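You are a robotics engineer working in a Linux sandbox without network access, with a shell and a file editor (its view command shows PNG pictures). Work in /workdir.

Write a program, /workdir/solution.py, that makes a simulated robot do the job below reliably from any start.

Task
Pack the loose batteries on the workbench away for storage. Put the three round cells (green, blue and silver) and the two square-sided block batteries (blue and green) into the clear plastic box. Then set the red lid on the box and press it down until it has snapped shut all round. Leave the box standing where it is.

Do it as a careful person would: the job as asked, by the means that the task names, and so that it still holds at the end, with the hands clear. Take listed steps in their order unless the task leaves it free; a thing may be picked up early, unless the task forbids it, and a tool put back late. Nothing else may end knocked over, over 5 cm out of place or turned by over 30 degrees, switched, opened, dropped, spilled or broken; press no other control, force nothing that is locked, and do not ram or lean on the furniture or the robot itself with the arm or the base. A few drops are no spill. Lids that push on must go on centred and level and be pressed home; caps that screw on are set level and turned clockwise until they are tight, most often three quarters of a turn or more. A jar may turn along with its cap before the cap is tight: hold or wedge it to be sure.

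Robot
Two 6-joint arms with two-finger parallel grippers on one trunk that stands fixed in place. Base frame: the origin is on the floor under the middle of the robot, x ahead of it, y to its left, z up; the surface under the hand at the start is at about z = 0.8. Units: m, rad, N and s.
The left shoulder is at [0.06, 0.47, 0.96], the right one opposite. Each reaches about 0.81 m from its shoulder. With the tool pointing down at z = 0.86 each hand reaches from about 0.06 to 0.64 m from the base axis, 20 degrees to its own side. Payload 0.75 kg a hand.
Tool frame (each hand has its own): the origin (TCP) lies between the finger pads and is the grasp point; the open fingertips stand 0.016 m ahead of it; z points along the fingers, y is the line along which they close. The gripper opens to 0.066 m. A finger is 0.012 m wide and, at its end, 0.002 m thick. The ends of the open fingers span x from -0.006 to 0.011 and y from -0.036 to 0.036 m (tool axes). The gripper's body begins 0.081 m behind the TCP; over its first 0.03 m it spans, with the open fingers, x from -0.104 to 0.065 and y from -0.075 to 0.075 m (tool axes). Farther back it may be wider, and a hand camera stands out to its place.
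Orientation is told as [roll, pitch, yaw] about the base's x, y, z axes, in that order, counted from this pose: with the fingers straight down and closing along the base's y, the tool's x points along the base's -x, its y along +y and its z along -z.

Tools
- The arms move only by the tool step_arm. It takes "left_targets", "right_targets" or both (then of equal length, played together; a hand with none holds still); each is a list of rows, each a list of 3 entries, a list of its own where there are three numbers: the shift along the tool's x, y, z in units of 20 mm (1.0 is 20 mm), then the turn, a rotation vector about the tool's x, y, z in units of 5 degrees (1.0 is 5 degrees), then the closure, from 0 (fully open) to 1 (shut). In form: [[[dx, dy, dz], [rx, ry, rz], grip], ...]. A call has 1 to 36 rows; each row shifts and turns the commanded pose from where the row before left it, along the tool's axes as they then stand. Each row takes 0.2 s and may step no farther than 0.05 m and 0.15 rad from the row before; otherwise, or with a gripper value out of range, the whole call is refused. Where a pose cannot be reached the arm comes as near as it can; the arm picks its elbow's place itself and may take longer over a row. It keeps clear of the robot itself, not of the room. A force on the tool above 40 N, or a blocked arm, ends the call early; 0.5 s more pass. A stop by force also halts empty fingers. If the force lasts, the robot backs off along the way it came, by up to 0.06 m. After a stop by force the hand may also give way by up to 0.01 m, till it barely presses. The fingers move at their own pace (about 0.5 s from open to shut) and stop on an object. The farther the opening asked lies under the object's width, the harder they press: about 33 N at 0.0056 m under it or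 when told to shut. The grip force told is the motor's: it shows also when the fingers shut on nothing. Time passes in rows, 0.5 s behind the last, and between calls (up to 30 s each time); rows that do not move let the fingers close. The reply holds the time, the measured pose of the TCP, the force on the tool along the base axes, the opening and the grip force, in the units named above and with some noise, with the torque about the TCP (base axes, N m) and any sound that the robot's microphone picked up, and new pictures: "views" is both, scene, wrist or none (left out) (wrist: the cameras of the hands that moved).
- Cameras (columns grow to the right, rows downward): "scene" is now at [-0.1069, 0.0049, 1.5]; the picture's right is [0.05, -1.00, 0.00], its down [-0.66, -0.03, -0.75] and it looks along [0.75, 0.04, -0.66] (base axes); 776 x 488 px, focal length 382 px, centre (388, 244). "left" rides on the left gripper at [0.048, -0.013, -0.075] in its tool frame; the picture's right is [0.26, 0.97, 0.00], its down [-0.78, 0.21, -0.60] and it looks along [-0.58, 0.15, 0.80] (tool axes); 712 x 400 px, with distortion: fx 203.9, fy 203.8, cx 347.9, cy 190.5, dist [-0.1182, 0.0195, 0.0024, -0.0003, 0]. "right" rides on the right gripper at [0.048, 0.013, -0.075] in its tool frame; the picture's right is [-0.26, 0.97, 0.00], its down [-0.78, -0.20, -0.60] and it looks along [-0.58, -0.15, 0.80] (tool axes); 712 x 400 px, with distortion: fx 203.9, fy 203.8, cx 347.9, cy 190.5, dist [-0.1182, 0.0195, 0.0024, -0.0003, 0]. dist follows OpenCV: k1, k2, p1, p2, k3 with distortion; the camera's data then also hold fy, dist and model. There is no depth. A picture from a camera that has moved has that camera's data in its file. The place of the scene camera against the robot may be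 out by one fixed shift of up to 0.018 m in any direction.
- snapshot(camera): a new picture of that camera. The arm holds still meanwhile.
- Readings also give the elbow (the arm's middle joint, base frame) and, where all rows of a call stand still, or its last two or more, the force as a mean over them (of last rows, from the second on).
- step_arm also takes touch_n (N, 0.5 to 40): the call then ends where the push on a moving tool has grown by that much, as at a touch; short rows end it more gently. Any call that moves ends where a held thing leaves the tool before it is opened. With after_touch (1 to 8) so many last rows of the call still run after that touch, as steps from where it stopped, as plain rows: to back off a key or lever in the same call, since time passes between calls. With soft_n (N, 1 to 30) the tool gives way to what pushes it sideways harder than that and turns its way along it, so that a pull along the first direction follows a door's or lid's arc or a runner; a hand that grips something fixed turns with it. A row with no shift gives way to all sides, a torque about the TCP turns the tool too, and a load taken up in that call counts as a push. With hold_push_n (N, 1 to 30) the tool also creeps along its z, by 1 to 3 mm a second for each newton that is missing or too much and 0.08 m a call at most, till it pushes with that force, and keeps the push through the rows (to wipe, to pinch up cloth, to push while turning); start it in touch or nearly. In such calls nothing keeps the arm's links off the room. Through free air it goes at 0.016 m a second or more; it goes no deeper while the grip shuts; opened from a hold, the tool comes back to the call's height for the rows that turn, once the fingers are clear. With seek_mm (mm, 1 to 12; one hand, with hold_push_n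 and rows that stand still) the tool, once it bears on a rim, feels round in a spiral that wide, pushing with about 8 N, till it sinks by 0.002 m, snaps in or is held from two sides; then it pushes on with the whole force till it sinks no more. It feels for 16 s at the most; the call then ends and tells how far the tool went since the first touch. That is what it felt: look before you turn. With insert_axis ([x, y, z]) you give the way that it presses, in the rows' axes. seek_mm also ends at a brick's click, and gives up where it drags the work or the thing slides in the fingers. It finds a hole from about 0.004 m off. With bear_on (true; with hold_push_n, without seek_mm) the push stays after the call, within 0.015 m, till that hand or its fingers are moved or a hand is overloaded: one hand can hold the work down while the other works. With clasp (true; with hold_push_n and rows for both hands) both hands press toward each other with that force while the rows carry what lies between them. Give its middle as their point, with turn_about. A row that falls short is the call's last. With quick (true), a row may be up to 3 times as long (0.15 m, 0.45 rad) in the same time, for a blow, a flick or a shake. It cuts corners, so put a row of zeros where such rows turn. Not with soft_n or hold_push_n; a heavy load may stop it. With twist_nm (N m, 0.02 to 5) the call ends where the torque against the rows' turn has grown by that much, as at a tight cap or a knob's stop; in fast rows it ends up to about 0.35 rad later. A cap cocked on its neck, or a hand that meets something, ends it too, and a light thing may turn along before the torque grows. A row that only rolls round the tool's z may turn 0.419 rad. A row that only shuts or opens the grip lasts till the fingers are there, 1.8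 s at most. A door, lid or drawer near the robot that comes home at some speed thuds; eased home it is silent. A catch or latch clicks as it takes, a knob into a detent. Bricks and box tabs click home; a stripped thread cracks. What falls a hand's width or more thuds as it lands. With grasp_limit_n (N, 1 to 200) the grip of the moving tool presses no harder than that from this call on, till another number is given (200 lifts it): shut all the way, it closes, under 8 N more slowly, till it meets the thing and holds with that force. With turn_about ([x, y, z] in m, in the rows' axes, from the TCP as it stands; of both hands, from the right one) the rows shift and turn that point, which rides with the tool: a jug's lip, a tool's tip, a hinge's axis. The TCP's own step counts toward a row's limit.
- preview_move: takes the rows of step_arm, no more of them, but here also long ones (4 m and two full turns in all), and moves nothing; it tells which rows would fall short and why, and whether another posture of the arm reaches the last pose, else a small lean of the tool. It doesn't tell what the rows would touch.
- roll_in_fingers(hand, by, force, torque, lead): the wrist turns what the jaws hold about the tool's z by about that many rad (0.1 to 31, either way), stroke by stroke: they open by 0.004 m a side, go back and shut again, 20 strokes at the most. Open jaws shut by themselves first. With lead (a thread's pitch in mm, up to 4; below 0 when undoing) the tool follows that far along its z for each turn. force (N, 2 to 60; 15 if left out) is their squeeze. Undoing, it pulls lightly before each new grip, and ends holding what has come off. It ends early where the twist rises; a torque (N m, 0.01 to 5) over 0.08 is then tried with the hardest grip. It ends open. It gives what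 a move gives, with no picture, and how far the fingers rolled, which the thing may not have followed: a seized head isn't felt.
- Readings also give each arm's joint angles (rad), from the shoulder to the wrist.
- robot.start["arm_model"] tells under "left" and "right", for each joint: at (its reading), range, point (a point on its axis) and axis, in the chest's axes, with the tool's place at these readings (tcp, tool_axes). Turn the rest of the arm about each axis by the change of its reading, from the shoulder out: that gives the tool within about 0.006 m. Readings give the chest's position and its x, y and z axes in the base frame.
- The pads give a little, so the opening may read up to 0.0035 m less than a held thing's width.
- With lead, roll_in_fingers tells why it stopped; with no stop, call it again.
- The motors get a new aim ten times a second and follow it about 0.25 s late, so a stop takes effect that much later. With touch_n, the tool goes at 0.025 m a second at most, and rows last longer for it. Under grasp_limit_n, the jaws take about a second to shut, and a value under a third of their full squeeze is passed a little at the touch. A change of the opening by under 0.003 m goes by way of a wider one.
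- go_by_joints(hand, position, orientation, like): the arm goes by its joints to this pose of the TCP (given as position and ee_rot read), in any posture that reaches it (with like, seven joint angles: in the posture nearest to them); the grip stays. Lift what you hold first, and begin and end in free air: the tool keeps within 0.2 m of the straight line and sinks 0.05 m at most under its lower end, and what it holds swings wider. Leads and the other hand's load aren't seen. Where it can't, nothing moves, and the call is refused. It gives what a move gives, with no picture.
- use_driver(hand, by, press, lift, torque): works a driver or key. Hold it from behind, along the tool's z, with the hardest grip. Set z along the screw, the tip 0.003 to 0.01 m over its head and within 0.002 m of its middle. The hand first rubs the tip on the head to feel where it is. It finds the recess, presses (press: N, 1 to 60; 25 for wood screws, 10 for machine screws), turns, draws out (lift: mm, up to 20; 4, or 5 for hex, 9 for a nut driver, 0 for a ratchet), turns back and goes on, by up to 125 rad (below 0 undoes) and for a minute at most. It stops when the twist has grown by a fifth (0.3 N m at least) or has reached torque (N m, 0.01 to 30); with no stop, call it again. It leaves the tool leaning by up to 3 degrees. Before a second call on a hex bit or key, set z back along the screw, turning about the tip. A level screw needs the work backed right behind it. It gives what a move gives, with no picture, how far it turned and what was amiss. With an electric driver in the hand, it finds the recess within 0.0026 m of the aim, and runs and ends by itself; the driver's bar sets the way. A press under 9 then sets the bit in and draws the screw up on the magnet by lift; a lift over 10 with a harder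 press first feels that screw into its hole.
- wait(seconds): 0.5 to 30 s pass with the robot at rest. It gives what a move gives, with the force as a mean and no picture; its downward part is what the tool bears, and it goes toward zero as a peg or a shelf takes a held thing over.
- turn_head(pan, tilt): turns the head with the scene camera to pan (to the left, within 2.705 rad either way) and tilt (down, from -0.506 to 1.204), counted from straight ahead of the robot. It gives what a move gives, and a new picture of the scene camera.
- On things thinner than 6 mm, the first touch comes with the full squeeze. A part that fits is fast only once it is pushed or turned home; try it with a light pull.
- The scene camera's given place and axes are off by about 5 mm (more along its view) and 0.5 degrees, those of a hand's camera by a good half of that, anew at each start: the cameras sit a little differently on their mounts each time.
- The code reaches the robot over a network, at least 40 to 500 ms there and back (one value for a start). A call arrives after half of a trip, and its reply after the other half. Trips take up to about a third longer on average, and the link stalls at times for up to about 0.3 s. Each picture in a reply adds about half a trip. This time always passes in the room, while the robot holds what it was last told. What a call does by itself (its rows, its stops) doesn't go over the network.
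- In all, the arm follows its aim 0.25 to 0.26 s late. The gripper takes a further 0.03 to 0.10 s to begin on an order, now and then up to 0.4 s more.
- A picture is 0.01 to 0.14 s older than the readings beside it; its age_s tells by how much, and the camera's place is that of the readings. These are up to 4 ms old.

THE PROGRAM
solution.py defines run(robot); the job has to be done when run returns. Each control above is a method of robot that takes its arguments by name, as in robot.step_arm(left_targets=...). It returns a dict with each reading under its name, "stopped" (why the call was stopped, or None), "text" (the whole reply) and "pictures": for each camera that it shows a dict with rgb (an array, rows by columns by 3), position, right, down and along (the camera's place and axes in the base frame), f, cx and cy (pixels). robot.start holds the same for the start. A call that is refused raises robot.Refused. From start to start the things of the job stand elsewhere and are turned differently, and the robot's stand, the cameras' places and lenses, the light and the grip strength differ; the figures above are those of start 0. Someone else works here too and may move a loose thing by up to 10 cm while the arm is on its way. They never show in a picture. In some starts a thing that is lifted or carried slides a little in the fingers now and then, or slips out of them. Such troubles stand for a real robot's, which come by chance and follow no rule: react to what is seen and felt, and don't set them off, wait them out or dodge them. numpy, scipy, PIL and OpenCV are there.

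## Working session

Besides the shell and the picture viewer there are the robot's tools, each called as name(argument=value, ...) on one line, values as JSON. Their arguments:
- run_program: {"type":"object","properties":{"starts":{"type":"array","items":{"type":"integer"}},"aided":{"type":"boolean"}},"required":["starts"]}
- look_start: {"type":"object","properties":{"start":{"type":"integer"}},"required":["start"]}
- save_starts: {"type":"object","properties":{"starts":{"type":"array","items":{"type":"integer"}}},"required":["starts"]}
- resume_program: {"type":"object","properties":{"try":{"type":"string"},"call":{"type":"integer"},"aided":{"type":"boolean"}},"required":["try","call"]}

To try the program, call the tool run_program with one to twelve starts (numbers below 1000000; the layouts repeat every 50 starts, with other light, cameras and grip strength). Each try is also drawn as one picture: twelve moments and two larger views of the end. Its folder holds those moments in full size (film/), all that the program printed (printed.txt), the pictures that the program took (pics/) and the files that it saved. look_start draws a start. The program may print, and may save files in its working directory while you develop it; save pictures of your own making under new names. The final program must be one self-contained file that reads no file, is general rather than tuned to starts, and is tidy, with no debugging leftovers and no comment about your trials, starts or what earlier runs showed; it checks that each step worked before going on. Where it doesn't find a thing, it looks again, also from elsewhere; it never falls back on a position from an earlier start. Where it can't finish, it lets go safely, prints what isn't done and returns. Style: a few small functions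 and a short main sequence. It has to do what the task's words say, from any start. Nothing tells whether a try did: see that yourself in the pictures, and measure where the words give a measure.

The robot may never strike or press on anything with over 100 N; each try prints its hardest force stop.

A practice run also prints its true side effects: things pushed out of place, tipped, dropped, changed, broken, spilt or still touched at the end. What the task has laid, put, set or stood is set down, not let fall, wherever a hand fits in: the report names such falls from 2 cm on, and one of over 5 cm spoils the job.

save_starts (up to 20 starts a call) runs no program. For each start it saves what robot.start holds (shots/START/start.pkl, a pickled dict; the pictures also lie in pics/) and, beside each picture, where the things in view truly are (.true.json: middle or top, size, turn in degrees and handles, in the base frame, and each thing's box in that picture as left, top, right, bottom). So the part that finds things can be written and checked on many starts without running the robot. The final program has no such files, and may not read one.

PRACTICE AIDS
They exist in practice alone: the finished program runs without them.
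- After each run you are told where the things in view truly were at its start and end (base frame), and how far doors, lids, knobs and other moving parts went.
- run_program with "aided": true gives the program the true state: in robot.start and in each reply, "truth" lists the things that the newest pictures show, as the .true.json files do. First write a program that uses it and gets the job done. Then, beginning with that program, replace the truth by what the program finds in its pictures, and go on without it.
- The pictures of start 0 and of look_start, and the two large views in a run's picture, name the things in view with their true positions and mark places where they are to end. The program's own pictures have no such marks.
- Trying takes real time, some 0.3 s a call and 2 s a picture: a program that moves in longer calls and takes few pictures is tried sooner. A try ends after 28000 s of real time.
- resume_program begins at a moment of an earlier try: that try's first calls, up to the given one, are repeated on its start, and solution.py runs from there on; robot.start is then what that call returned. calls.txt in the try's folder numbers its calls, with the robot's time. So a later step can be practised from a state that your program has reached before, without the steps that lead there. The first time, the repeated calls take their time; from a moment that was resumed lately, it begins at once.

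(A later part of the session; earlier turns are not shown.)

```bash
cd /workdir && cat src/6_*.py src/7_*.py
```

```text
# ---------------------------------------------------------------- finding things

def support(views, thing):
    """The share of a thing's outline in sight that lies on edges."""
    found, in_sight = sum(view.support(thing) for view in views)
    return found / (in_sight + 5)


def confirm(views, thing):
    if support(views, thing) < 0.2:
        thing.astray = True
        raise Trouble(f"the {thing.name} is not where it should be")


def locate(views, thing, near=None, reach=0.02):
    """Update a thing's pose if it shows within reach of a point, or else of where it was."""
    before, trials = thing.pose, []
    near = before[:3, 3] if near is None else near
    scores, poses = zip(*(match(views, thing, stance, near, reach) for stance in thing.stances()))
    for start in poses if before is None else (*poses, before):
        thing.pose = start
        fit(views, [thing])
        trials.append((support(views, thing), thing.pose))
    share, best = max(trials, key=lambda trial: trial[0])
    found = max(scores) + share > 0.55
    thing.pose, thing.astray = best if found else before, not found
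    return found


def glance(rig, arm):
    return [rig.look(arm), rig.look(rig.head)]


def inspect(rig, arm, point, distance=0.22, count=1, dip=70 * DEG):
    """Views of a point from a hand that is brought round it."""
    arm.opening, views = OPEN, []
    for q in sorted(viewpoints(arm, point, distance, count, dip), key=lambda q: q[5]):
        arm.travel(q)
        views.append(rig.look(arm))
    return views


def find(rig, thing):
    """Search ever wider for a thing that is not where it was, with the head and the free hands."""
    near = WORK_AREA if thing.pose is None else np.r_[thing.pose[:2, 3], TABLE]
    for reach, distance, count in ((0.16, 0.24, 2), (0.36, 0.32, 4)):
        views = []
        for arm in rig.arms:
            rig.other(arm).park()
            views += [] if arm.held else inspect(rig, arm, near, distance, count)
            arm.park()
        views.append(rig.look(rig.head))
        for view, other in itertools.product(views, rig.known()):
            if other is not thing and other.colour == thing.colour:
                view.hide(carried(other.pose, other.corners))
        if locate(views, thing, near, reach):
            return views
    raise Trouble(f"the {thing.name} is nowhere to be seen")


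def calibrate(rig, overview):
    """Look at the things from many sides, and fit their poses together with the errors of the arms and the head."""
    views, eyes = [overview], [rig.head, *rig.arms]
    marks = [thing for thing in rig.known() if thing.colour in CHANNELS]
    middle = np.mean([thing.pose[:3, 3] for thing in rig.known()], axis=0)
    for arm in rig.arms:
        own = inspect(rig, arm, middle + [-0.02, 0.04 * arm.side - 0.04, 0], 0.27, 7)
        arm.park()
        if len(own) < 7:
            raise Trouble(f"the things are out of the {arm.name} hand's reach")
        fit_mount(arm, own)
        guess_errors(arm, own, marks)
        views += own
    afterwards = rig.look(rig.head)
    if any(support([afterwards], thing) < support([overview], thing) / 2 - 0.05 for thing in rig.known()):
        raise Trouble("something was moved meanwhile")
    fit(views, marks, eyes, reaches=(10, 8, 6, 4, 3, 2))
    for thing in (rig.box, *rig.batteries):
        if not locate(views[::3], thing, middle, 0.32):
            thing.pose = None
    fit(views, rig.known(), eyes, reaches=(3, 2, 2, 2, 2))


def survey(rig):
    """Find all things; each time that this is tried the head looks another way."""
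    pan = next(rig.gazes)
    rig.robot.turn_head(pan=pan, tilt=0.7)
    rig.robot.wait(seconds=1)
    rig.head = Head(rig.robot.snapshot(camera="scene")["pictures"]["scene"])
    overview = rig.look(rig.head)
    for thing in (rig.lid, rig.box, *rig.batteries):
        thing.pose = None
        locate([overview], thing, WORK_AREA + 0.4 * pan * Y, 0.36)
    if rig.lid.pose is None or len(rig.known()) < 4:
        raise Trouble("the lid and the batteries are not in sight")
    calibrate(rig, overview)
    if rig.box.pose is None:
        find(rig, rig.box)
    rig.dish.pose = pose([*rig.lid.pose[:2, 3], TABLE + rig.dish.h])


# ---------------------------------------------------------------- the batteries

def strain(q):
    """Cost of postures: infinite out of reach, and growing as the arm stretches or its wrist straightens."""
    cost = 2 * ramp(q[..., 2], 1.2, 0.8) ** 2 + ramp(abs(q[..., 4]), 0.6, 0.2) + ramp(abs(q[..., 5]), 2.6, 3)
    return np.where(reachable(q), cost, np.inf)


def squeeze(clearance, wanted):
    """Cost of having less room than wanted."""
    return (np.maximum(wanted - clearance, 0) / (2.5 * MM)) ** 2


def grasps(battery):
    """Tool poses that hold a battery across a level axis, its width in each, and their costs."""
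    middle, axes = battery.pose[:3, 3], battery.pose[:3, :3].T
    tilts = (-12, 0, 12) if isinstance(battery, Cell) else (0,)
    level = [k for k in (0, 1) if abs(axes[k, 2]) < 0.5]
    k, sense, lean, tilt = grid(level, (1, -1), range(-56, 57, 8), tilts).T
    across, lean, tilt = axes[k.astype(int)] * sense[:, None], lean * DEG, tilt * DEG
    height = np.maximum(middle[2] - 4.5 * MM + (middle[2] > TABLE + 0.015) * 8 * MM, TABLE + 1.5 * MM + 5 * MM * abs(np.sin(lean)))
    tools = (pose(middle * [1, 1, 0] + np.outer(height, Z)) @ spin(Z, np.arctan2(-across[:, 0], across[:, 1]))
             @ spin(X, tilt) @ aim(0, lean) @ pose(-TIP))
    return tools, 2 * np.where(k, battery.b, battery.a), (lean / 0.6) ** 2 + (tilt / 0.15) ** 2


def berths(rig, battery, lying):
    """Poses for a battery just over the floor of the box, and their costs: cells go to one end, blocks to the other."""
    box, cell = rig.box, isinstance(battery, Cell)
    x, y, yaw, roll = (grid(range(-52, 53, 2), (0,), (80, 90, 100, 260, 270, 280), (-24, -12, 0, 12, 24)) if cell else
                       grid(range(-56, 57, 4), range(-18, 19, 6), range(0, 360, 30), (0,))).T
    lengthwise = lying[:3, 2 if abs(lying[2, 2]) < 0.5 else 0]
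    stance = spin(Z, -np.arctan2(lengthwise[1], lengthwise[0])) @ pose(-lying[:3, 3]) @ lying
    height = lying[2, 3] - box.pose[2, 3] + 8 * MM
    poses = box.pose @ pose(np.c_[x, y, 0 * x] * MM + Z * height) @ spin(Z, yaw * DEG) @ stance @ spin(Z, roll * DEG)
    body = carried(poses, np.vstack([battery.ring(z)[::3] for z in np.linspace(-battery.h, battery.h, 7)]))
    room = np.min([thing.distance(body) for thing in rig.known() if thing is not battery], axis=(0, 2))
    far_end = np.sign(box.pose[:3, 0] @ (box.pose[:3, 3] - rig.left.shoulder))
    costs = squeeze(room, 5 * MM) + (roll / 30) ** 2 + (-0.12 if cell else 0.05) * far_end * x - 0.03 * abs(y)
    keep = room > min(MM, room.max() - 2 * MM)
    return poses[keep], costs[keep] - costs[keep].min()


def best_berth(arm, battery, width, tools, costs, limit):
    """Cost and tool pose of the best way to set a battery down, if one is cheaper than the limit."""
    costs, best = costs + strain(arm.joints(tools)) + 0.1 * strain(arm.joints(raised(tools, HOVER))), None
    for batch in np.array_split(np.argsort(costs), 1 + len(costs) // 60):
        if costs[batch[0]] < limit:
            totals = costs[batch] + squeeze(arm.clearance(tools[batch], width + 0.005, battery), 9 * MM)
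            if totals.min() < limit:
                limit, best = totals.min(), tools[batch[totals.argmin()]]
    return limit, best


def plan_grasp(rig, battery):
    """The best arm, grasp and width for taking a battery and setting it down in the box."""
    tools, widths, grasp_costs = grasps(battery)
    places, place_costs = berths(rig, battery, battery.pose)
    options = []
    for arm in rig.arms:
        q = arm.joints(tools)
        costs = grasp_costs + strain(q) + 0.1 * strain(arm.joints(raised(tools, HOVER))) + 0.2 * norm(q - arm.q, axis=1)
        options += [(cost + squeeze(arm.clearance(tool, width + 0.018, battery), 6 * MM), arm, tool, width)
                    for cost, tool, width in zip(costs, tools, widths) if cost < np.inf]
    best, plan = 50, None
    for cost, arm, tool, width in sorted(options, key=lambda option: option[0]):
        more, place = best_berth(arm, battery, width, places @ inv(battery.pose) @ tool, place_costs, best - cost)
        if place is not None:
            best, plan = cost + more, (arm, tool, width)
    if plan is None:
        raise Trouble(f"no way to take the {battery.name} to the box")
    return plan


def hovers(arm, T):
    return norm(gap(arm.tool(), raised(T, HOVER)) * [1, 1, 1, 0.03, 0.03, 0.03]) < 0.02


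def take_battery(rig, battery):
    """Bring a hand over a battery, looking and planning anew until it lies under that hand, and lift it."""
    for looks in range(5):
        if battery.astray:
            find(rig, battery)
        if rig.box.holds(battery):
            return None
        arm, grasp, width = plan_grasp(rig, battery)
        if looks and hovers(arm, grasp):
            arm.opening = width + 0.018
            arm.move(raised(grasp, HOVER))
            arm.settle(raised(grasp, 0.025), 2 * MM)
            arm.settle(grasp, 2 * MM, free=False)
            arm.seize(battery, width)
            arm.move(raised(grasp, 0.03))
            return arm
        rig.other(arm).park()
        arm.opening = OPEN
        arm.travel(arm.joints(raised(grasp, HOVER)))
        locate(glance(rig, arm), battery)
    raise Trouble(f"the {battery.name} does not lie still")


def track_box(rig, views):
    """Update the box and the batteries in it."""
    inside = [(battery, inv(rig.box.pose) @ battery.pose) for battery in rig.batteries if rig.box.holds(battery)]
    if not locate(views, rig.box, reach=0.15):
        find(rig, rig.box)
    for battery, berth in inside:
        battery.pose = rig.box.pose @ berth


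def stow_battery(rig, arm):
    """Bring the held battery over the box, looking and planning anew until the box stands under it, and set it down."""
    battery, width = arm.held, arm.width + MM
    for looks in range(5):
        places, costs = berths(rig, battery, arm.source @ arm.hold)
        _, place = best_berth(arm, battery, width, places @ inv(arm.hold), costs, 60)
        if place is None:
            break
        if looks and hovers(arm, place):
            return arm.put_down(place, 0.006)
        arm.travel(arm.joints(raised(place, HOVER)))
        track_box(rig, glance(rig, arm))
    raise Trouble(f"no way to set the {battery.name} down in the box")


def check_contents(rig, arm):
    """Look into the box. A battery that does not show there is looked for on the bench."""
    views = inspect(rig, arm, rig.box.pose[:3, 3], 0.2) + [rig.look(rig.head)]
    track_box(rig, views)
    for battery in filter(rig.box.holds, rig.batteries):
        if not locate(views, battery, rig.box.pose[:3, 3], 0.09):
            find(rig, battery)


def pack(rig):
    """Put the batteries into the box. One that gives trouble goes to the end of the queue."""
    while loose := [battery for battery in rig.batteries if not rig.box.holds(battery)]:
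        rig.batteries.sort(key=lambda battery: battery is loose[0])
        if arm := take_battery(rig, loose[0]):
            stow_battery(rig, arm)
            check_contents(rig, arm)
        if not rig.box.holds(loose[0]):
            raise Trouble(f"the {loose[0].name} did not end up in the box")
```

```bash
cd /workdir && cat src/8_*.py src/9_*.py; cat drv_full.py full.py rec.py build.sh
```

```text
# ---------------------------------------------------------------- the lid

PITCH, BITE, CARRY, PRESS = 20 * DEG, 0.01, 0.92, 0.018

# The lid fits the rim within a millimetre, so it is hooked over the far end and then over the far side of the box.
LANDING = ((4, 4, 20, 3.5, 0), (4, 4, 13, 3.5, 0), (-2, 4, 13, 3.5, 0), (-3.5, 4, 4.5, 1, 5),
           (-4, -3.5, 4.5, 1, 5), (-4.5, -4.5, 4, 3.5, 1))


class Pinch:
    """A way to move the lid by a corner, one finger on top and one under its skirt; it is too wide to grasp across."""

    def __init__(self, lid, start, goal, arm, bend, corner, angle, roll):
        self.lid, self.start, self.goal, self.arm, self.bend, self.corner = lid, start, goal, arm, bend, corner
        outward = corner * [np.cos(angle), np.sin(angle), 0]
        self.edge = pose(corner * [lid.a - lid.r, lid.b - lid.r, 0] + lid.r * outward - lid.h * Z)
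        self.grasp = (self.edge @ aim(np.arctan2(-outward[1], -outward[0]), np.pi / 2 - PITCH, roll)
                      @ pose(np.sign(roll) * (lid.h + MM) * Y + BITE * Z - TIP))

    def tool(self, lid_pose, short=0):
        return lid_pose @ self.grasp @ pose(-short * Z)

    def landing(self, lengthwise, across, height, end_dip, side_dip):
        """The goal, shifted (mm) and dipped (degrees) away from the held corner, which is raised."""
        shift = Z * height - self.corner * [lengthwise, across, 0]
        dip = np.cross(self.corner * [end_dip, side_dip, 0], Z)
        return self.goal @ self.edge @ pose(shift * MM, dip * DEG) @ inv(self.edge)

    def passage(self):
        """Tool poses that carry the lid from over its start to over its goal."""
        A, B = (pose([*T[:2, 3], CARRY], Z * np.arctan2(T[1, 0], T[0, 0])) for T in (self.start, self.goal))
        return self.tool(nudged(A, np.outer(np.linspace(0, 1, 16), gap(A, B))))

    def cost(self):
        arm = self.arm
        tools = np.array([self.tool(self.start, 0.03), self.tool(self.start), *self.passage(),
                          self.tool(self.goal), self.tool(self.goal, 0.03)])
        path = arm.joints(tools, self.bend)
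        cost = strain(path).max() + (abs(np.diff(path, axis=0)).max() / 0.5) ** 4
        if cost == np.inf:
            return cost
        body = arm.rig.clearance(carried(tools, HAND_BODY), arm, self.lid).min()
        return cost + (self.bend < 0) + squeeze(body, 14 * MM) + squeeze(arm.clearance(tools[1], 0.018, self.lid), 3 * MM)


def best_pinch(rig, start, goals):
    pinches = [Pinch(rig.lid, start, *options) for options in itertools.product(
        goals, rig.arms, (1, -1), grid((1, -1), (1, -1), (0,)), np.arange(28, 53, 8) * DEG, (np.pi / 2, -np.pi / 2))]
    costs = [pinch.cost() for pinch in pinches]
    return min(costs), pinches[np.argmin(costs)]


def plan_lid(rig):
    """The next move of the lid: onto the box or, where no arm can do that well, round on the spot first."""
    lid, box = rig.lid, rig.box
    seats = box.pose @ pose(Z * (box.h + lid.h)) @ spin(Z, np.array([0, np.pi]))
    best, plan = best_pinch(rig, lid.pose, seats)
    for turn in np.array([-30, 30, -55, 55, -80, 80]) * DEG:
        if best > 5:
            between = lid.pose @ spin(Z, turn)
            cost, pinch = best_pinch(rig, lid.pose, [between])
            cost += 4 + best_pinch(rig, between, seats)[0]
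            if cost < best:
                best, plan = cost, pinch
    if best > 25:
        raise Trouble("no way to take the lid to the box")
    return plan


def take_lid(rig, pinch):
    arm, lid = pinch.arm, rig.lid
    arm.opening = 0.036
    arm.travel(arm.joints(raised(pinch.tool(lid.pose, 0.03), HOVER), pinch.bend))
    confirm([rig.look(rig.head)], lid)
    arm.settle(raised(pinch.tool(lid.pose, 0.03), 0.01), 3 * MM)
    fit([rig.look(arm)], [lid], spread=np.repeat([2 * MM, 0.5 * DEG], 3), reaches=(10, 6, 4, 3, 2))
    arm.settle(pinch.tool(lid.pose, 0.015))
    arm.settle(pinch.tool(lid.pose), step=0.005, free=False)
    arm.seize(lid, 2 * lid.h + 3 * MM)
    arm.hold = inv(pinch.grasp)
    arm.move(pinch.passage()[0], step=0.006)


def fit_tilt(views, lid):
    fit(views, [lid], spread=np.repeat([0.005, 0.1], 3), reaches=(12, 10, 8, 6, 4, 3, 2, 2))
    confirm(views, lid)


def set_on_box(rig, pinch):
    """See how the lid sits in the fingers and that the box stands under it, and hook it on."""
    arm, lid = pinch.arm, rig.lid
    views = inspect(rig, rig.other(arm), lid.pose[:3, 3], dip=35 * DEG) + [rig.look(rig.head)]
    fit_tilt(views + [rig.look(arm)], lid)
    arm.hold = inv(arm.tool()) @ lid.pose
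    for view in views:
        view.hide(carried(lid.pose, lid.corners))
    confirm(views, rig.box)
    first, *others = (pinch.landing(*stage) @ inv(arm.hold) for stage in LANDING)
    arm.settle(first)
    for T in others:
        arm.move(T, step=0.003, free=False)
    arm.let_go(0.006)


def seated(rig):
    """Whether the lid lies on the box with no side caught on the rim."""
    corners = carried(inv(rig.box.pose) @ rig.lid.pose, rig.lid.corners)
    return norm(corners.mean(0)[:2]) < 0.02 and corners[:, 2].max() < rig.box.h + 0.0125


def cover(rig):
    """Move the lid until it is seen to be seated on the box."""
    for _ in range(5):
        views = find(rig, rig.lid)
        fit_tilt(views, rig.lid)
        if seated(rig):
            return
        if rig.lid.distance(rig.box.pose[None, :3, 3]) > 0.05:
            track_box(rig, views)
        pinch = plan_lid(rig)
        take_lid(rig, pinch)
        pinch.arm.follow(pinch.arm.joints(pinch.passage(), pinch.bend))
        if pinch.goal[2, 3] > TABLE + 0.06:
            set_on_box(rig, pinch)
        else:
            pinch.arm.put_down(pinch.tool(pinch.goal), 0.018)
        rest(rig)
    raise Trouble("the lid does not seat")


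def press_at(rig, spot):
    """Press on a spot with shut fingers. The arm yields outward, so it is aimed a little inward."""
    options = []
    for arm, lean in itertools.product(rig.arms, np.arange(0, 41, 5) * DEG):
        outward = unit((spot - arm.shoulder) * [1, 1, 0])
        tool = pose(spot) @ aim(np.arctan2(outward[1], outward[0]), lean) @ pose(-TIP)
        options.append((strain(arm.joints(tool)) + (lean / 0.5) ** 2, arm, tool, outward))
    _, arm, tool, outward = min(options, key=lambda option: option[0])
    rig.other(arm).park()
    arm.opening = 0
    arm.travel(arm.joints(raised(tool, 0.04)))
    arm.settle(raised(tool, 0.012), 3 * MM)
    arm.move(pose(-PRESS * (Z + 0.2 * outward)) @ tool, step=0.008, free=False)
    arm.move(raised(tool, 0.04), free=False)


def press(rig):
    """Press on the middle of the lid and toward each end; it has to snap and to lie flat afterwards."""
    for spot in carried(rig.lid.pose, grid((0, 40, -40), (0,), (6,)) * MM):
        press_at(rig, spot)
    fit_tilt(find(rig, rig.lid), rig.lid)
    if not (rig.snaps and seated(rig)):
        raise Trouble("the lid did not snap shut")


# ---------------------------------------------------------------- the job

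def rest(rig):
    """Put back whatever is held, and bring the hands to their rest places."""
    for arm in sorted(rig.arms, key=lambda arm: -arm.tool()[2, 3]):
        if arm.held:
            arm.put_back()
        elif arm.clearance(arm.tool()) < 0.01:
            arm.let_go(0.012)
        arm.park()


def attempt(rig, step, tries):
    """Try a step, from the rest places, until it works."""
    for _ in range(tries):
        try:
            rest(rig)
            step(rig)
            return True
        except (Trouble, rig.robot.Refused) as trouble:
            print(f"{step.__name__}: {trouble}")
    return False


def run(robot):
    rig = Rig(robot)
    if not (attempt(rig, survey, 6) and attempt(rig, pack, 14)):
        print("Not done: the batteries are not all in the box, and the lid is not on.")
    elif not attempt(rig, cover, 6):
        print("Not done: the lid is not on the box.")
    elif not attempt(rig, press, 3):
        print("Not done: the lid has not snapped shut.")
    attempt(rig, rest, 3)
import sys,os,glob
sys.path.insert(0,'/workdir')
import sol
from rec import *
def hook(robot):
    rec=Rec(robot);watch(sol,rec)
    oi=sol.Rig.__init__
    def init(self,r): oi(self,r);rec.rig=self
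    sol.Rig.__init__=init
    old=sol.Arm.follow
    def follow(self,*a,**k):
        old(self,*a,**k);lid=rec.rig.lid
        if rec.T and lid.pose is not None and self.tool()[2,2]>-.8 and np.linalg.norm(self.tool()[:3,3]-lid.pose[:3,3])<0.11 and abs(self.tool()[2,3]-lid.pose[2,3])<.03:
            rec.snapshot(camera=self.name);lidrel(rec)
    sol.Arm.follow=follow
    of=sol.fit
    def fit(views,things,*a,**k):
        p=things[0].pose;of(views,things,*a,**k);t=things[0];g=sol.gap(p,t.pose)
        if 'spread' in k: log('  fit',rec.n,'pic',rec.np-1,t.name,'by',(g[:3]*1e3).round(1),np.degrees(g[3:]).round(1),describe(sol,rec,t),['%d/%d'%tuple(v.support(t)) for v in views])
    sol.fit=fit
    oc=sol.confirm
    def confirm(views,t):
        log('  conf',rec.n,t.name,'%.2f'%sol.support(views,t),['%d/%d'%tuple(v.support(t)) for v in views]);oc(views,t)
    sol.confirm=confirm
    def pr(*a): log('PRINT',rec.n,*a);print(*a)
    sol.print=pr
    oa=sol.attempt
    def attempt(rig,step,n):
        ok=oa(rig,step,n);log('STEP',step.__name__,ok,rec.n,'t',rec.last['time']);inbox(rec)
        if rec.T: lidrel(rec,step.__name__)
        pickle.dump(state(rig),open(step.__name__+'.pkl','wb'));return ok
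    sol.attempt=attempt
    return rec
def resume(robot,run,name):
    rec=hook(robot);rig=sol.Rig(rec);restore(sol,rig,pickle.load(open(f'/workdir/runs/{run}/{name}.pkl','rb')));rec.snapshot(camera='scene');return rec,rig
def run(robot): sol.run(hook(robot))
import sys
sys.path.insert(0,'/workdir')
from drv_full import run
"""Development wrapper: logs every call, reading, picture and truth."""
import pickle,builtins,traceback,time,numpy as np
np.set_printoptions(precision=4,suppress=True,linewidth=200)
def log(*a):
    with open('log.txt','a') as f: builtins.print(*a,file=f)
class Rec:
    def __init__(s,robot):
        s.robot=robot;s.rig=None;s.start=robot.start;s.Refused=robot.Refused;s.n=0;s.np=0;s.last={k:v for k,v in robot.start.items() if k!='pictures'};s.T={};s.truth(robot.start);s.f=open('log.pkl','wb')
    def truth(s,r):
        for t in r.get('truth') or []:
            n=t['name']
            if 'block' in n:
                c=[k for k in s.T if 'block' in k];d=[np.linalg.norm(np.subtract(s.T[k]['centre'],t['centre'])) for k in c]
                n=c[int(np.argmin(d))] if len(c)==2 or (c and d[0]<0.01) else 'block%d'%len(c)
            s.T[n]=t
    def __getattr__(s,name):
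        def call(**k):
            r=getattr(s.robot,name)(**k);s.n+=1;s.truth(r)
            if 'left_position' in r: s.last={a:v for a,v in r.items() if a!='pictures'}
            extra=[l for l in r.get('text','').split('\n') if l and not l.startswith(('time','left_','right_','chest','head','left joints','right joints'))]
            if name=='step_arm' and (extra or r.get('stopped')): log('  !',s.n,name,r.get('stopped'),extra)
            for c,p in (r.get('pictures') or {}).items():
                pickle.dump(dict(cam=c,pic=p,r=s.last,T=dict(s.T),n=s.n,state=state(s.rig) if s.rig else None),s.f);s.f.flush();s.np+=1
            return r
        return call
def load(path):
    out=[]
    with open(path,'rb') as f:
        while True:
            try: out.append(pickle.load(f))
            except EOFError: return out
def watch(sol,rec):
    old=sol.Arm.follow
    def follow(self,path,free=True,pause=1,**k):
        q0=self.q.copy();L=self.learnt.copy()
        try: old(self,path,free,pause,**k)
        finally:
            e=sol.gap(self.tool(path[-1]),self.tool())
            log('    mv',rec.n,self.name[0],self.tool()[:3,3],'e',(e[:3]*1e3).round(1),np.degrees(e[3:]).round(1),'q',self.q.round(2),'F',rec.last[self.name+'_contact_force'],'w',self.width,'t',rec.last['time'])
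            if free:
                with open('band.txt','a') as f: builtins.print(self.side,*path[-1],*((path[-1]-[q0,*path][-2])*len(path)),*(self.q-path[-1]),*L.ravel(),len(path),file=f)
    sol.Arm.follow=follow
    oldl=sol.locate;oldm=sol.match
    def match(*a):
        s,p=oldm(*a);rec.score=max(s,rec.score);return s,p
    def locate(views,thing,*a,**k):
        rec.score=0;t0=time.time();ok=oldl(views,thing,*a,**k)
        log('  loc',rec.n,'pic',rec.np-1,thing.name,ok,'%.2f'%rec.score,describe(sol,rec,thing),['%d/%d'%tuple(v.support(thing)) for v in views] if thing.pose is not None else '','%.1fs'%(time.time()-t0));return ok
    sol.locate=locate;sol.match=match
def true_thing(rec,t):
    n={'Lid':'lid','Box':'clear spares box','Dish':'steel parts dish','Cell':t.colour+' rechargeable cell'}.get(type(t).__name__)
    c=[v for k,v in rec.T.items() if (k==n if n else 'block' in k)]
    return min(c,key=lambda v:np.linalg.norm(v['centre']-t.pose[:3,3])) if c else None
def describe(sol,rec,t):
    if t.pose is None: return 'none'
    cell=isinstance(t,sol.Cell);v=t.pose[:3,2*cell];y=np.degrees(np.arctan2(v[1],v[0]))+90*cell;tr=true_thing(rec,t)
    s='%s yaw %.1f tilt %.1f'%(t.pose[:3,3].round(4),y,np.degrees(np.arccos(np.clip(t.pose[2,2],-1,1))))
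    return s+(' ERR %s %.1f tt %s'%(((t.pose[:3,3]-tr['centre'])*1e3).round(1),(y-tr.get('yaw',0)+90)%180-90,tr.get('tilt')) if tr else '')
def inbox(rec):
    if 'clear spares box' not in rec.T: return
    b=rec.T['clear spares box'];a=np.radians(b['yaw']);R=np.array([[np.cos(a),np.sin(a),0],[-np.sin(a),np.cos(a),0],[0,0,1]])
    log('## box',b['centre'],b['yaw'],b.get('tilt'),*[(k[:6],(R@np.subtract(t['centre'],[*b['centre'][:2],.8])*1e3).round().astype(int).tolist(),int((t.get('yaw',0)-b['yaw']+90)%180-90),t.get('tilt')) for k,t in rec.T.items() if 'cell' in k or 'block' in k or k=='lid'])

def state(rig):
    return dict(arms=[dict(error=a.error.copy(),mount=a.mount.copy(),learnt=a.learnt.copy(),opening=a.opening,command=a.command,command_q=a.command_q,hold=a.hold,held=a.held.name if a.held else None) for a in rig.arms],head=(rig.head.told,rig.head.error.copy()) if getattr(rig,'head',None) else None,things={t.name:t.pose for t in (rig.lid,rig.dish,rig.box,*rig.batteries)})
def restore(sol,rig,st):
    for t in (rig.lid,rig.dish,rig.box,*rig.batteries): t.pose=st['things'][t.name]
    for a,d in zip(rig.arms,st['arms']):
        a.__dict__.update(d);a.held={t.name:t for t in (rig.lid,rig.dish,rig.box,*rig.batteries)}.get(d['held'])
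    if st['head']: rig.head=object.__new__(sol.Head) if getattr(rig,'head',None) is None else rig.head;rig.head.told,rig.head.error=st['head']
def lidrel(rec,tag=''):
    b,t=rec.T['clear spares box'],rec.T['lid'];a=np.radians(b['yaw']);R=np.array([[np.cos(a),np.sin(a),0],[-np.sin(a),np.cos(a),0],[0,0,1]])
    log('#L',tag,(R@np.subtract(t['centre'],b['centre'])*1e3).round(1),'dyaw',(t['yaw']-b['yaw']+90)%180-90,'tilt',t['tilt'],t['foot_top_z'],'lid',t['centre'],t['yaw'],'box',b['centre'],b['yaw'],b['tilt'],'dish',rec.T.get('steel parts dish',{}).get('centre'))
#!/bin/bash
cd /workdir; cat src/[0-9]_*.py > sol.py; python3 -c "import sol"
```

```bash
cd /workdir && cat ed.py sl.py grips.py drv_lid.py t7.py; python3 sl.py 026_start5 | cut -c1-220 | tail -50
```

```text
def sub(f,a,b):
    import glob
    f=glob.glob(f'/workdir/src/{f}_*.py')[0] if isinstance(f,int) else f
    s=open(f).read();assert s.count(a)==1,(f,a,s.count(a));open(f,'w').write(s.replace(a,b))
import sys,re,glob
# compact log of the lid phase: sl.py RUN [from] [to]
lo,hi=(list(map(int,sys.argv[2:]))+[0,99999][len(sys.argv)-2:])[:2];on=False;n=0;out=[]
for l in open(glob.glob(f'runs/{sys.argv[1]}/log.txt')[0]):
    l=re.sub(r' +',' ',l.strip()).replace('[ ','[').replace(' ]',']').replace('. ',' ').replace('.]',']')
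    if l.startswith('STEP pack') or 'red lid by' in l: on=True
    m=re.match(r'(mv|fit|loc|conf|PRINT|!) (\d+)',l)
    if m: n=int(m[2])
    if not on or not lo<=n<=hi: continue
    if l.startswith('mv'):
        m=re.match(r'mv (\d+) (\w) (\[.*?\]) e (\[.*?\]).* w (\S+)',l);last='%s%s z%s e%s w%.1f'%(m[1],m[2],m[3].split()[-1][1:-1],m[4],float(m[5])*1e3)
    elif l.startswith('#L ['):
        m=re.match(r'#L (\[.*?\]) dyaw (\S+) tilt (\S+) .* lid (\[.*?\] \S+) box \[(\S+ \S+), .*? dish \[(\S+ \S+),',l)
        near=abs(float(m[1][1:].split()[0]))+abs(float(m[1][1:].split()[1]))<60
        print(last,'|',(f'{m[1]} dy{m[2]} box {m[5]}' if near else f'{m[4]} dish {m[6]}').replace('0.','.').replace(',',''),'t'+m[3])
    elif l.startswith('!'): print(l[:110])
    elif not l.startswith(('##','#L')): print(re.sub(r' pic (\d+)',r' p\1',l)[:190])
import sys,cv2,numpy as np
from rec import load
L=load(f'runs/{sys.argv[1]}/log.pkl');ims=[]
for n in map(int,sys.argv[2:]):
    l=next(l for l in L if l['n']>=n and l['cam']!='scene');im=l['pic']['rgb'][...,::-1]
    im=im[80:220,260:420] if l['cam']=='right' else im[80:220,280:440]
    im=(255*(im/255.)**.6).astype(np.uint8)
    im=cv2.resize(im,None,fx=3,fy=3,interpolation=cv2.INTER_CUBIC);cv2.putText(im,str(n),(4,20),0,.7,(0,255,255),2);ims.append(im)
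while len(ims)%4: ims.append(0*ims[0])
cv2.imwrite('v/m.png',np.vstack([np.hstack(ims[i:i+4]) for i in range(0,len(ims),4)]))
import sys,os,glob
sys.path.insert(0,'/workdir')
import sol
from rec import *
def setup(robot,name='packed.pkl'):
    rec=Rec(robot);watch(sol,rec);rig=rec.rig=sol.Rig(rec)
    s=os.getcwd().split('start')[-1].split('_')[0]
    restore(sol,rig,pickle.load(open(sorted(glob.glob(f'/workdir/runs/*_start{s}/{name}'))[-1],'rb')))
    rec.snapshot(camera='scene')
    old=sol.Arm.follow
    def follow(self,*a,**k):
        old(self,*a,**k)
        if np.linalg.norm(self.tool()[:3,3]-rig.lid.pose[:3,3])<0.13 and abs(self.tool()[2,3]-rig.lid.pose[2,3])<.05:
            rec.snapshot(camera=self.name);lidrel(rec)
    sol.Arm.follow=follow
    of=sol.fit
    def fit(views,things,*a,**k):
        p=things[0].pose;of(views,things,*a,**k);t=things[0];g=sol.gap(p,t.pose)
        log('  fit pic',rec.np-1,t.name,'by',(g[:3]*1e3).round(1),np.degrees(g[3:]).round(1),describe(sol,rec,t),['%d/%d'%tuple(v.support(t)) for v in views])
    sol.fit=fit
    return rec,rig
from t6 import *
def parked(rig):
    for a in rig.arms: a.q=np.array([0.2*a.side,-.5,2.1,0,1.2,0])
    for b in rig.batteries: b.pose=None
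def show(rig):
  t0=time.time()
  for i in range(3):
    try: p=plan_lid(rig)
    except Trouble: print('FAIL');return
    a=p.arm;A=p.tool(p.start);low=p.goal[2,3]<.86;B=p.tool(p.goal);az=lambda T:np.degrees(np.arctan2(T[1,2],T[0,2]))
    print('    %s b%d r%d az %.0f>%.0f cost %.1f clr %s q %s %s %.0fs'%(a.name[0],p.bend,np.sign(p.grasp[2,1]),az(A),az(B),p.cost(),(rig.clearance(carried(np.array([A,B]),HAND_BODY),a,rig.lid)*1e3).round(),a.joints(A,p.bend)[2:].round(1),a.joints(B,p.bend)[2:].round(1),time.time()-t0))
    if not low: return
    rig.lid.pose=p.goal
if __name__=='__main__':
  for s in range(20):
    rig=world(s);parked(rig);print(s,round(yaw(rig.box))%180,rig.box.pose[:2,3],rig.lid.pose[:2,3],end='');show(rig)
fit p3 red lid by [0.1 -3 -0.9] [-0.5 -0.4 -0.2] [0.3701 -0.1877 0.849] yaw 90.0 tilt 0.7 ERR [10.1 2.3 -1] -0.0 tt 0 ['98/202']
9r z.8577 e[-1 1.7 0.5] w35.9 | [.36 -.19 .85] -9.0 dish .36 -.19 t0
11r z.8577 e[0.6 0.6 0.5] w35.9 | [.36 -.19 .85] -9.0 dish .36 -.19 t0
13r z.8516 e[-1.5 1.7 -0.5] w35.9 | [.36 -.19 .85] -9.0 dish .36 -.19 t0
15r z.8516 e[-1.4 1.5 -0.5] w35.9 | [.36 -.19 .85] -9.0 dish .36 -.19 t0
17r z.8537 e[0.6 1.6 2.1] w18.2 | [.359 -.191 .851] -9.0 dish .36 -.19 t0
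19r z.854 e[0.4 0.2 0.3] w18.2 | [.359 -.191 .85] -9.0 dish .36 -.19 t0
21r z.9219 e[0.4 0.6 0.8] w17.9 | [.358 -.192 .934] -89.0 dish .36 -.19 t11
23r z.9221 e[0.1 -0.1 0.2] w17.2 | [.358 -.192 .934] -89.0 dish .36 -.19 t11
25r z.9182 e[-0.1 -1.8 -2.9] w17.2 | [4.4 -4.7 98] dy2.0 box .32 .008 t10
27r z.912 e[-0.5 -0.8 -1.8] w17.2 | [2.4 -4.4 89] dy2.0 box .32 .008 t9
fit p16 red lid by [-3.2 -3.3 11.7] [8.1 -6.3 1.4] [0.3245 0.0101 0.9202] yaw 99.9 tilt 8.9 ERR [7.5 5.1 -0.8] -0.1 tt 9 ['115/193', '51/68', '88/163']
36r z.8917 e[0.4 -0.9 0.3] w17.2 | [-3.4 4.5 53] dy.0 box .32 .008 t4
38r z.8831 e[-1 -0.2 -1.3] w17.2 | [-4.7 2.7 44] dy.0 box .32 .008 t4
40r z.8855 e[-0.2 -0.5 1.1] w17.2 | [-1.8 1.3 47] dy.0 box .322 .005 t4
42r z.8766 e[1.7 0.3 1.9] w17.2 | [-.4 4.1 39] dy.0 box .322 .005 t5
44r z.8767 e[1.7 -0.7 2.1] w17.2 | [-1 .1 38] dy.0 box .318 .003 t5
46r z.8762 e[2.1 0.4 1.9] w17.2 | [-1 .1 37] dy.0 box .318 .003 t4
48r z.8803 e[0.8 0.3 4.1] w24.2 | [-.9 1.1 36] dy.0 box .318 .003 t6
50r z.8891 e[1.6 -1.7 -0.9] w24.2 | [0 0 31] dy.0 box .318 .003 t0
```

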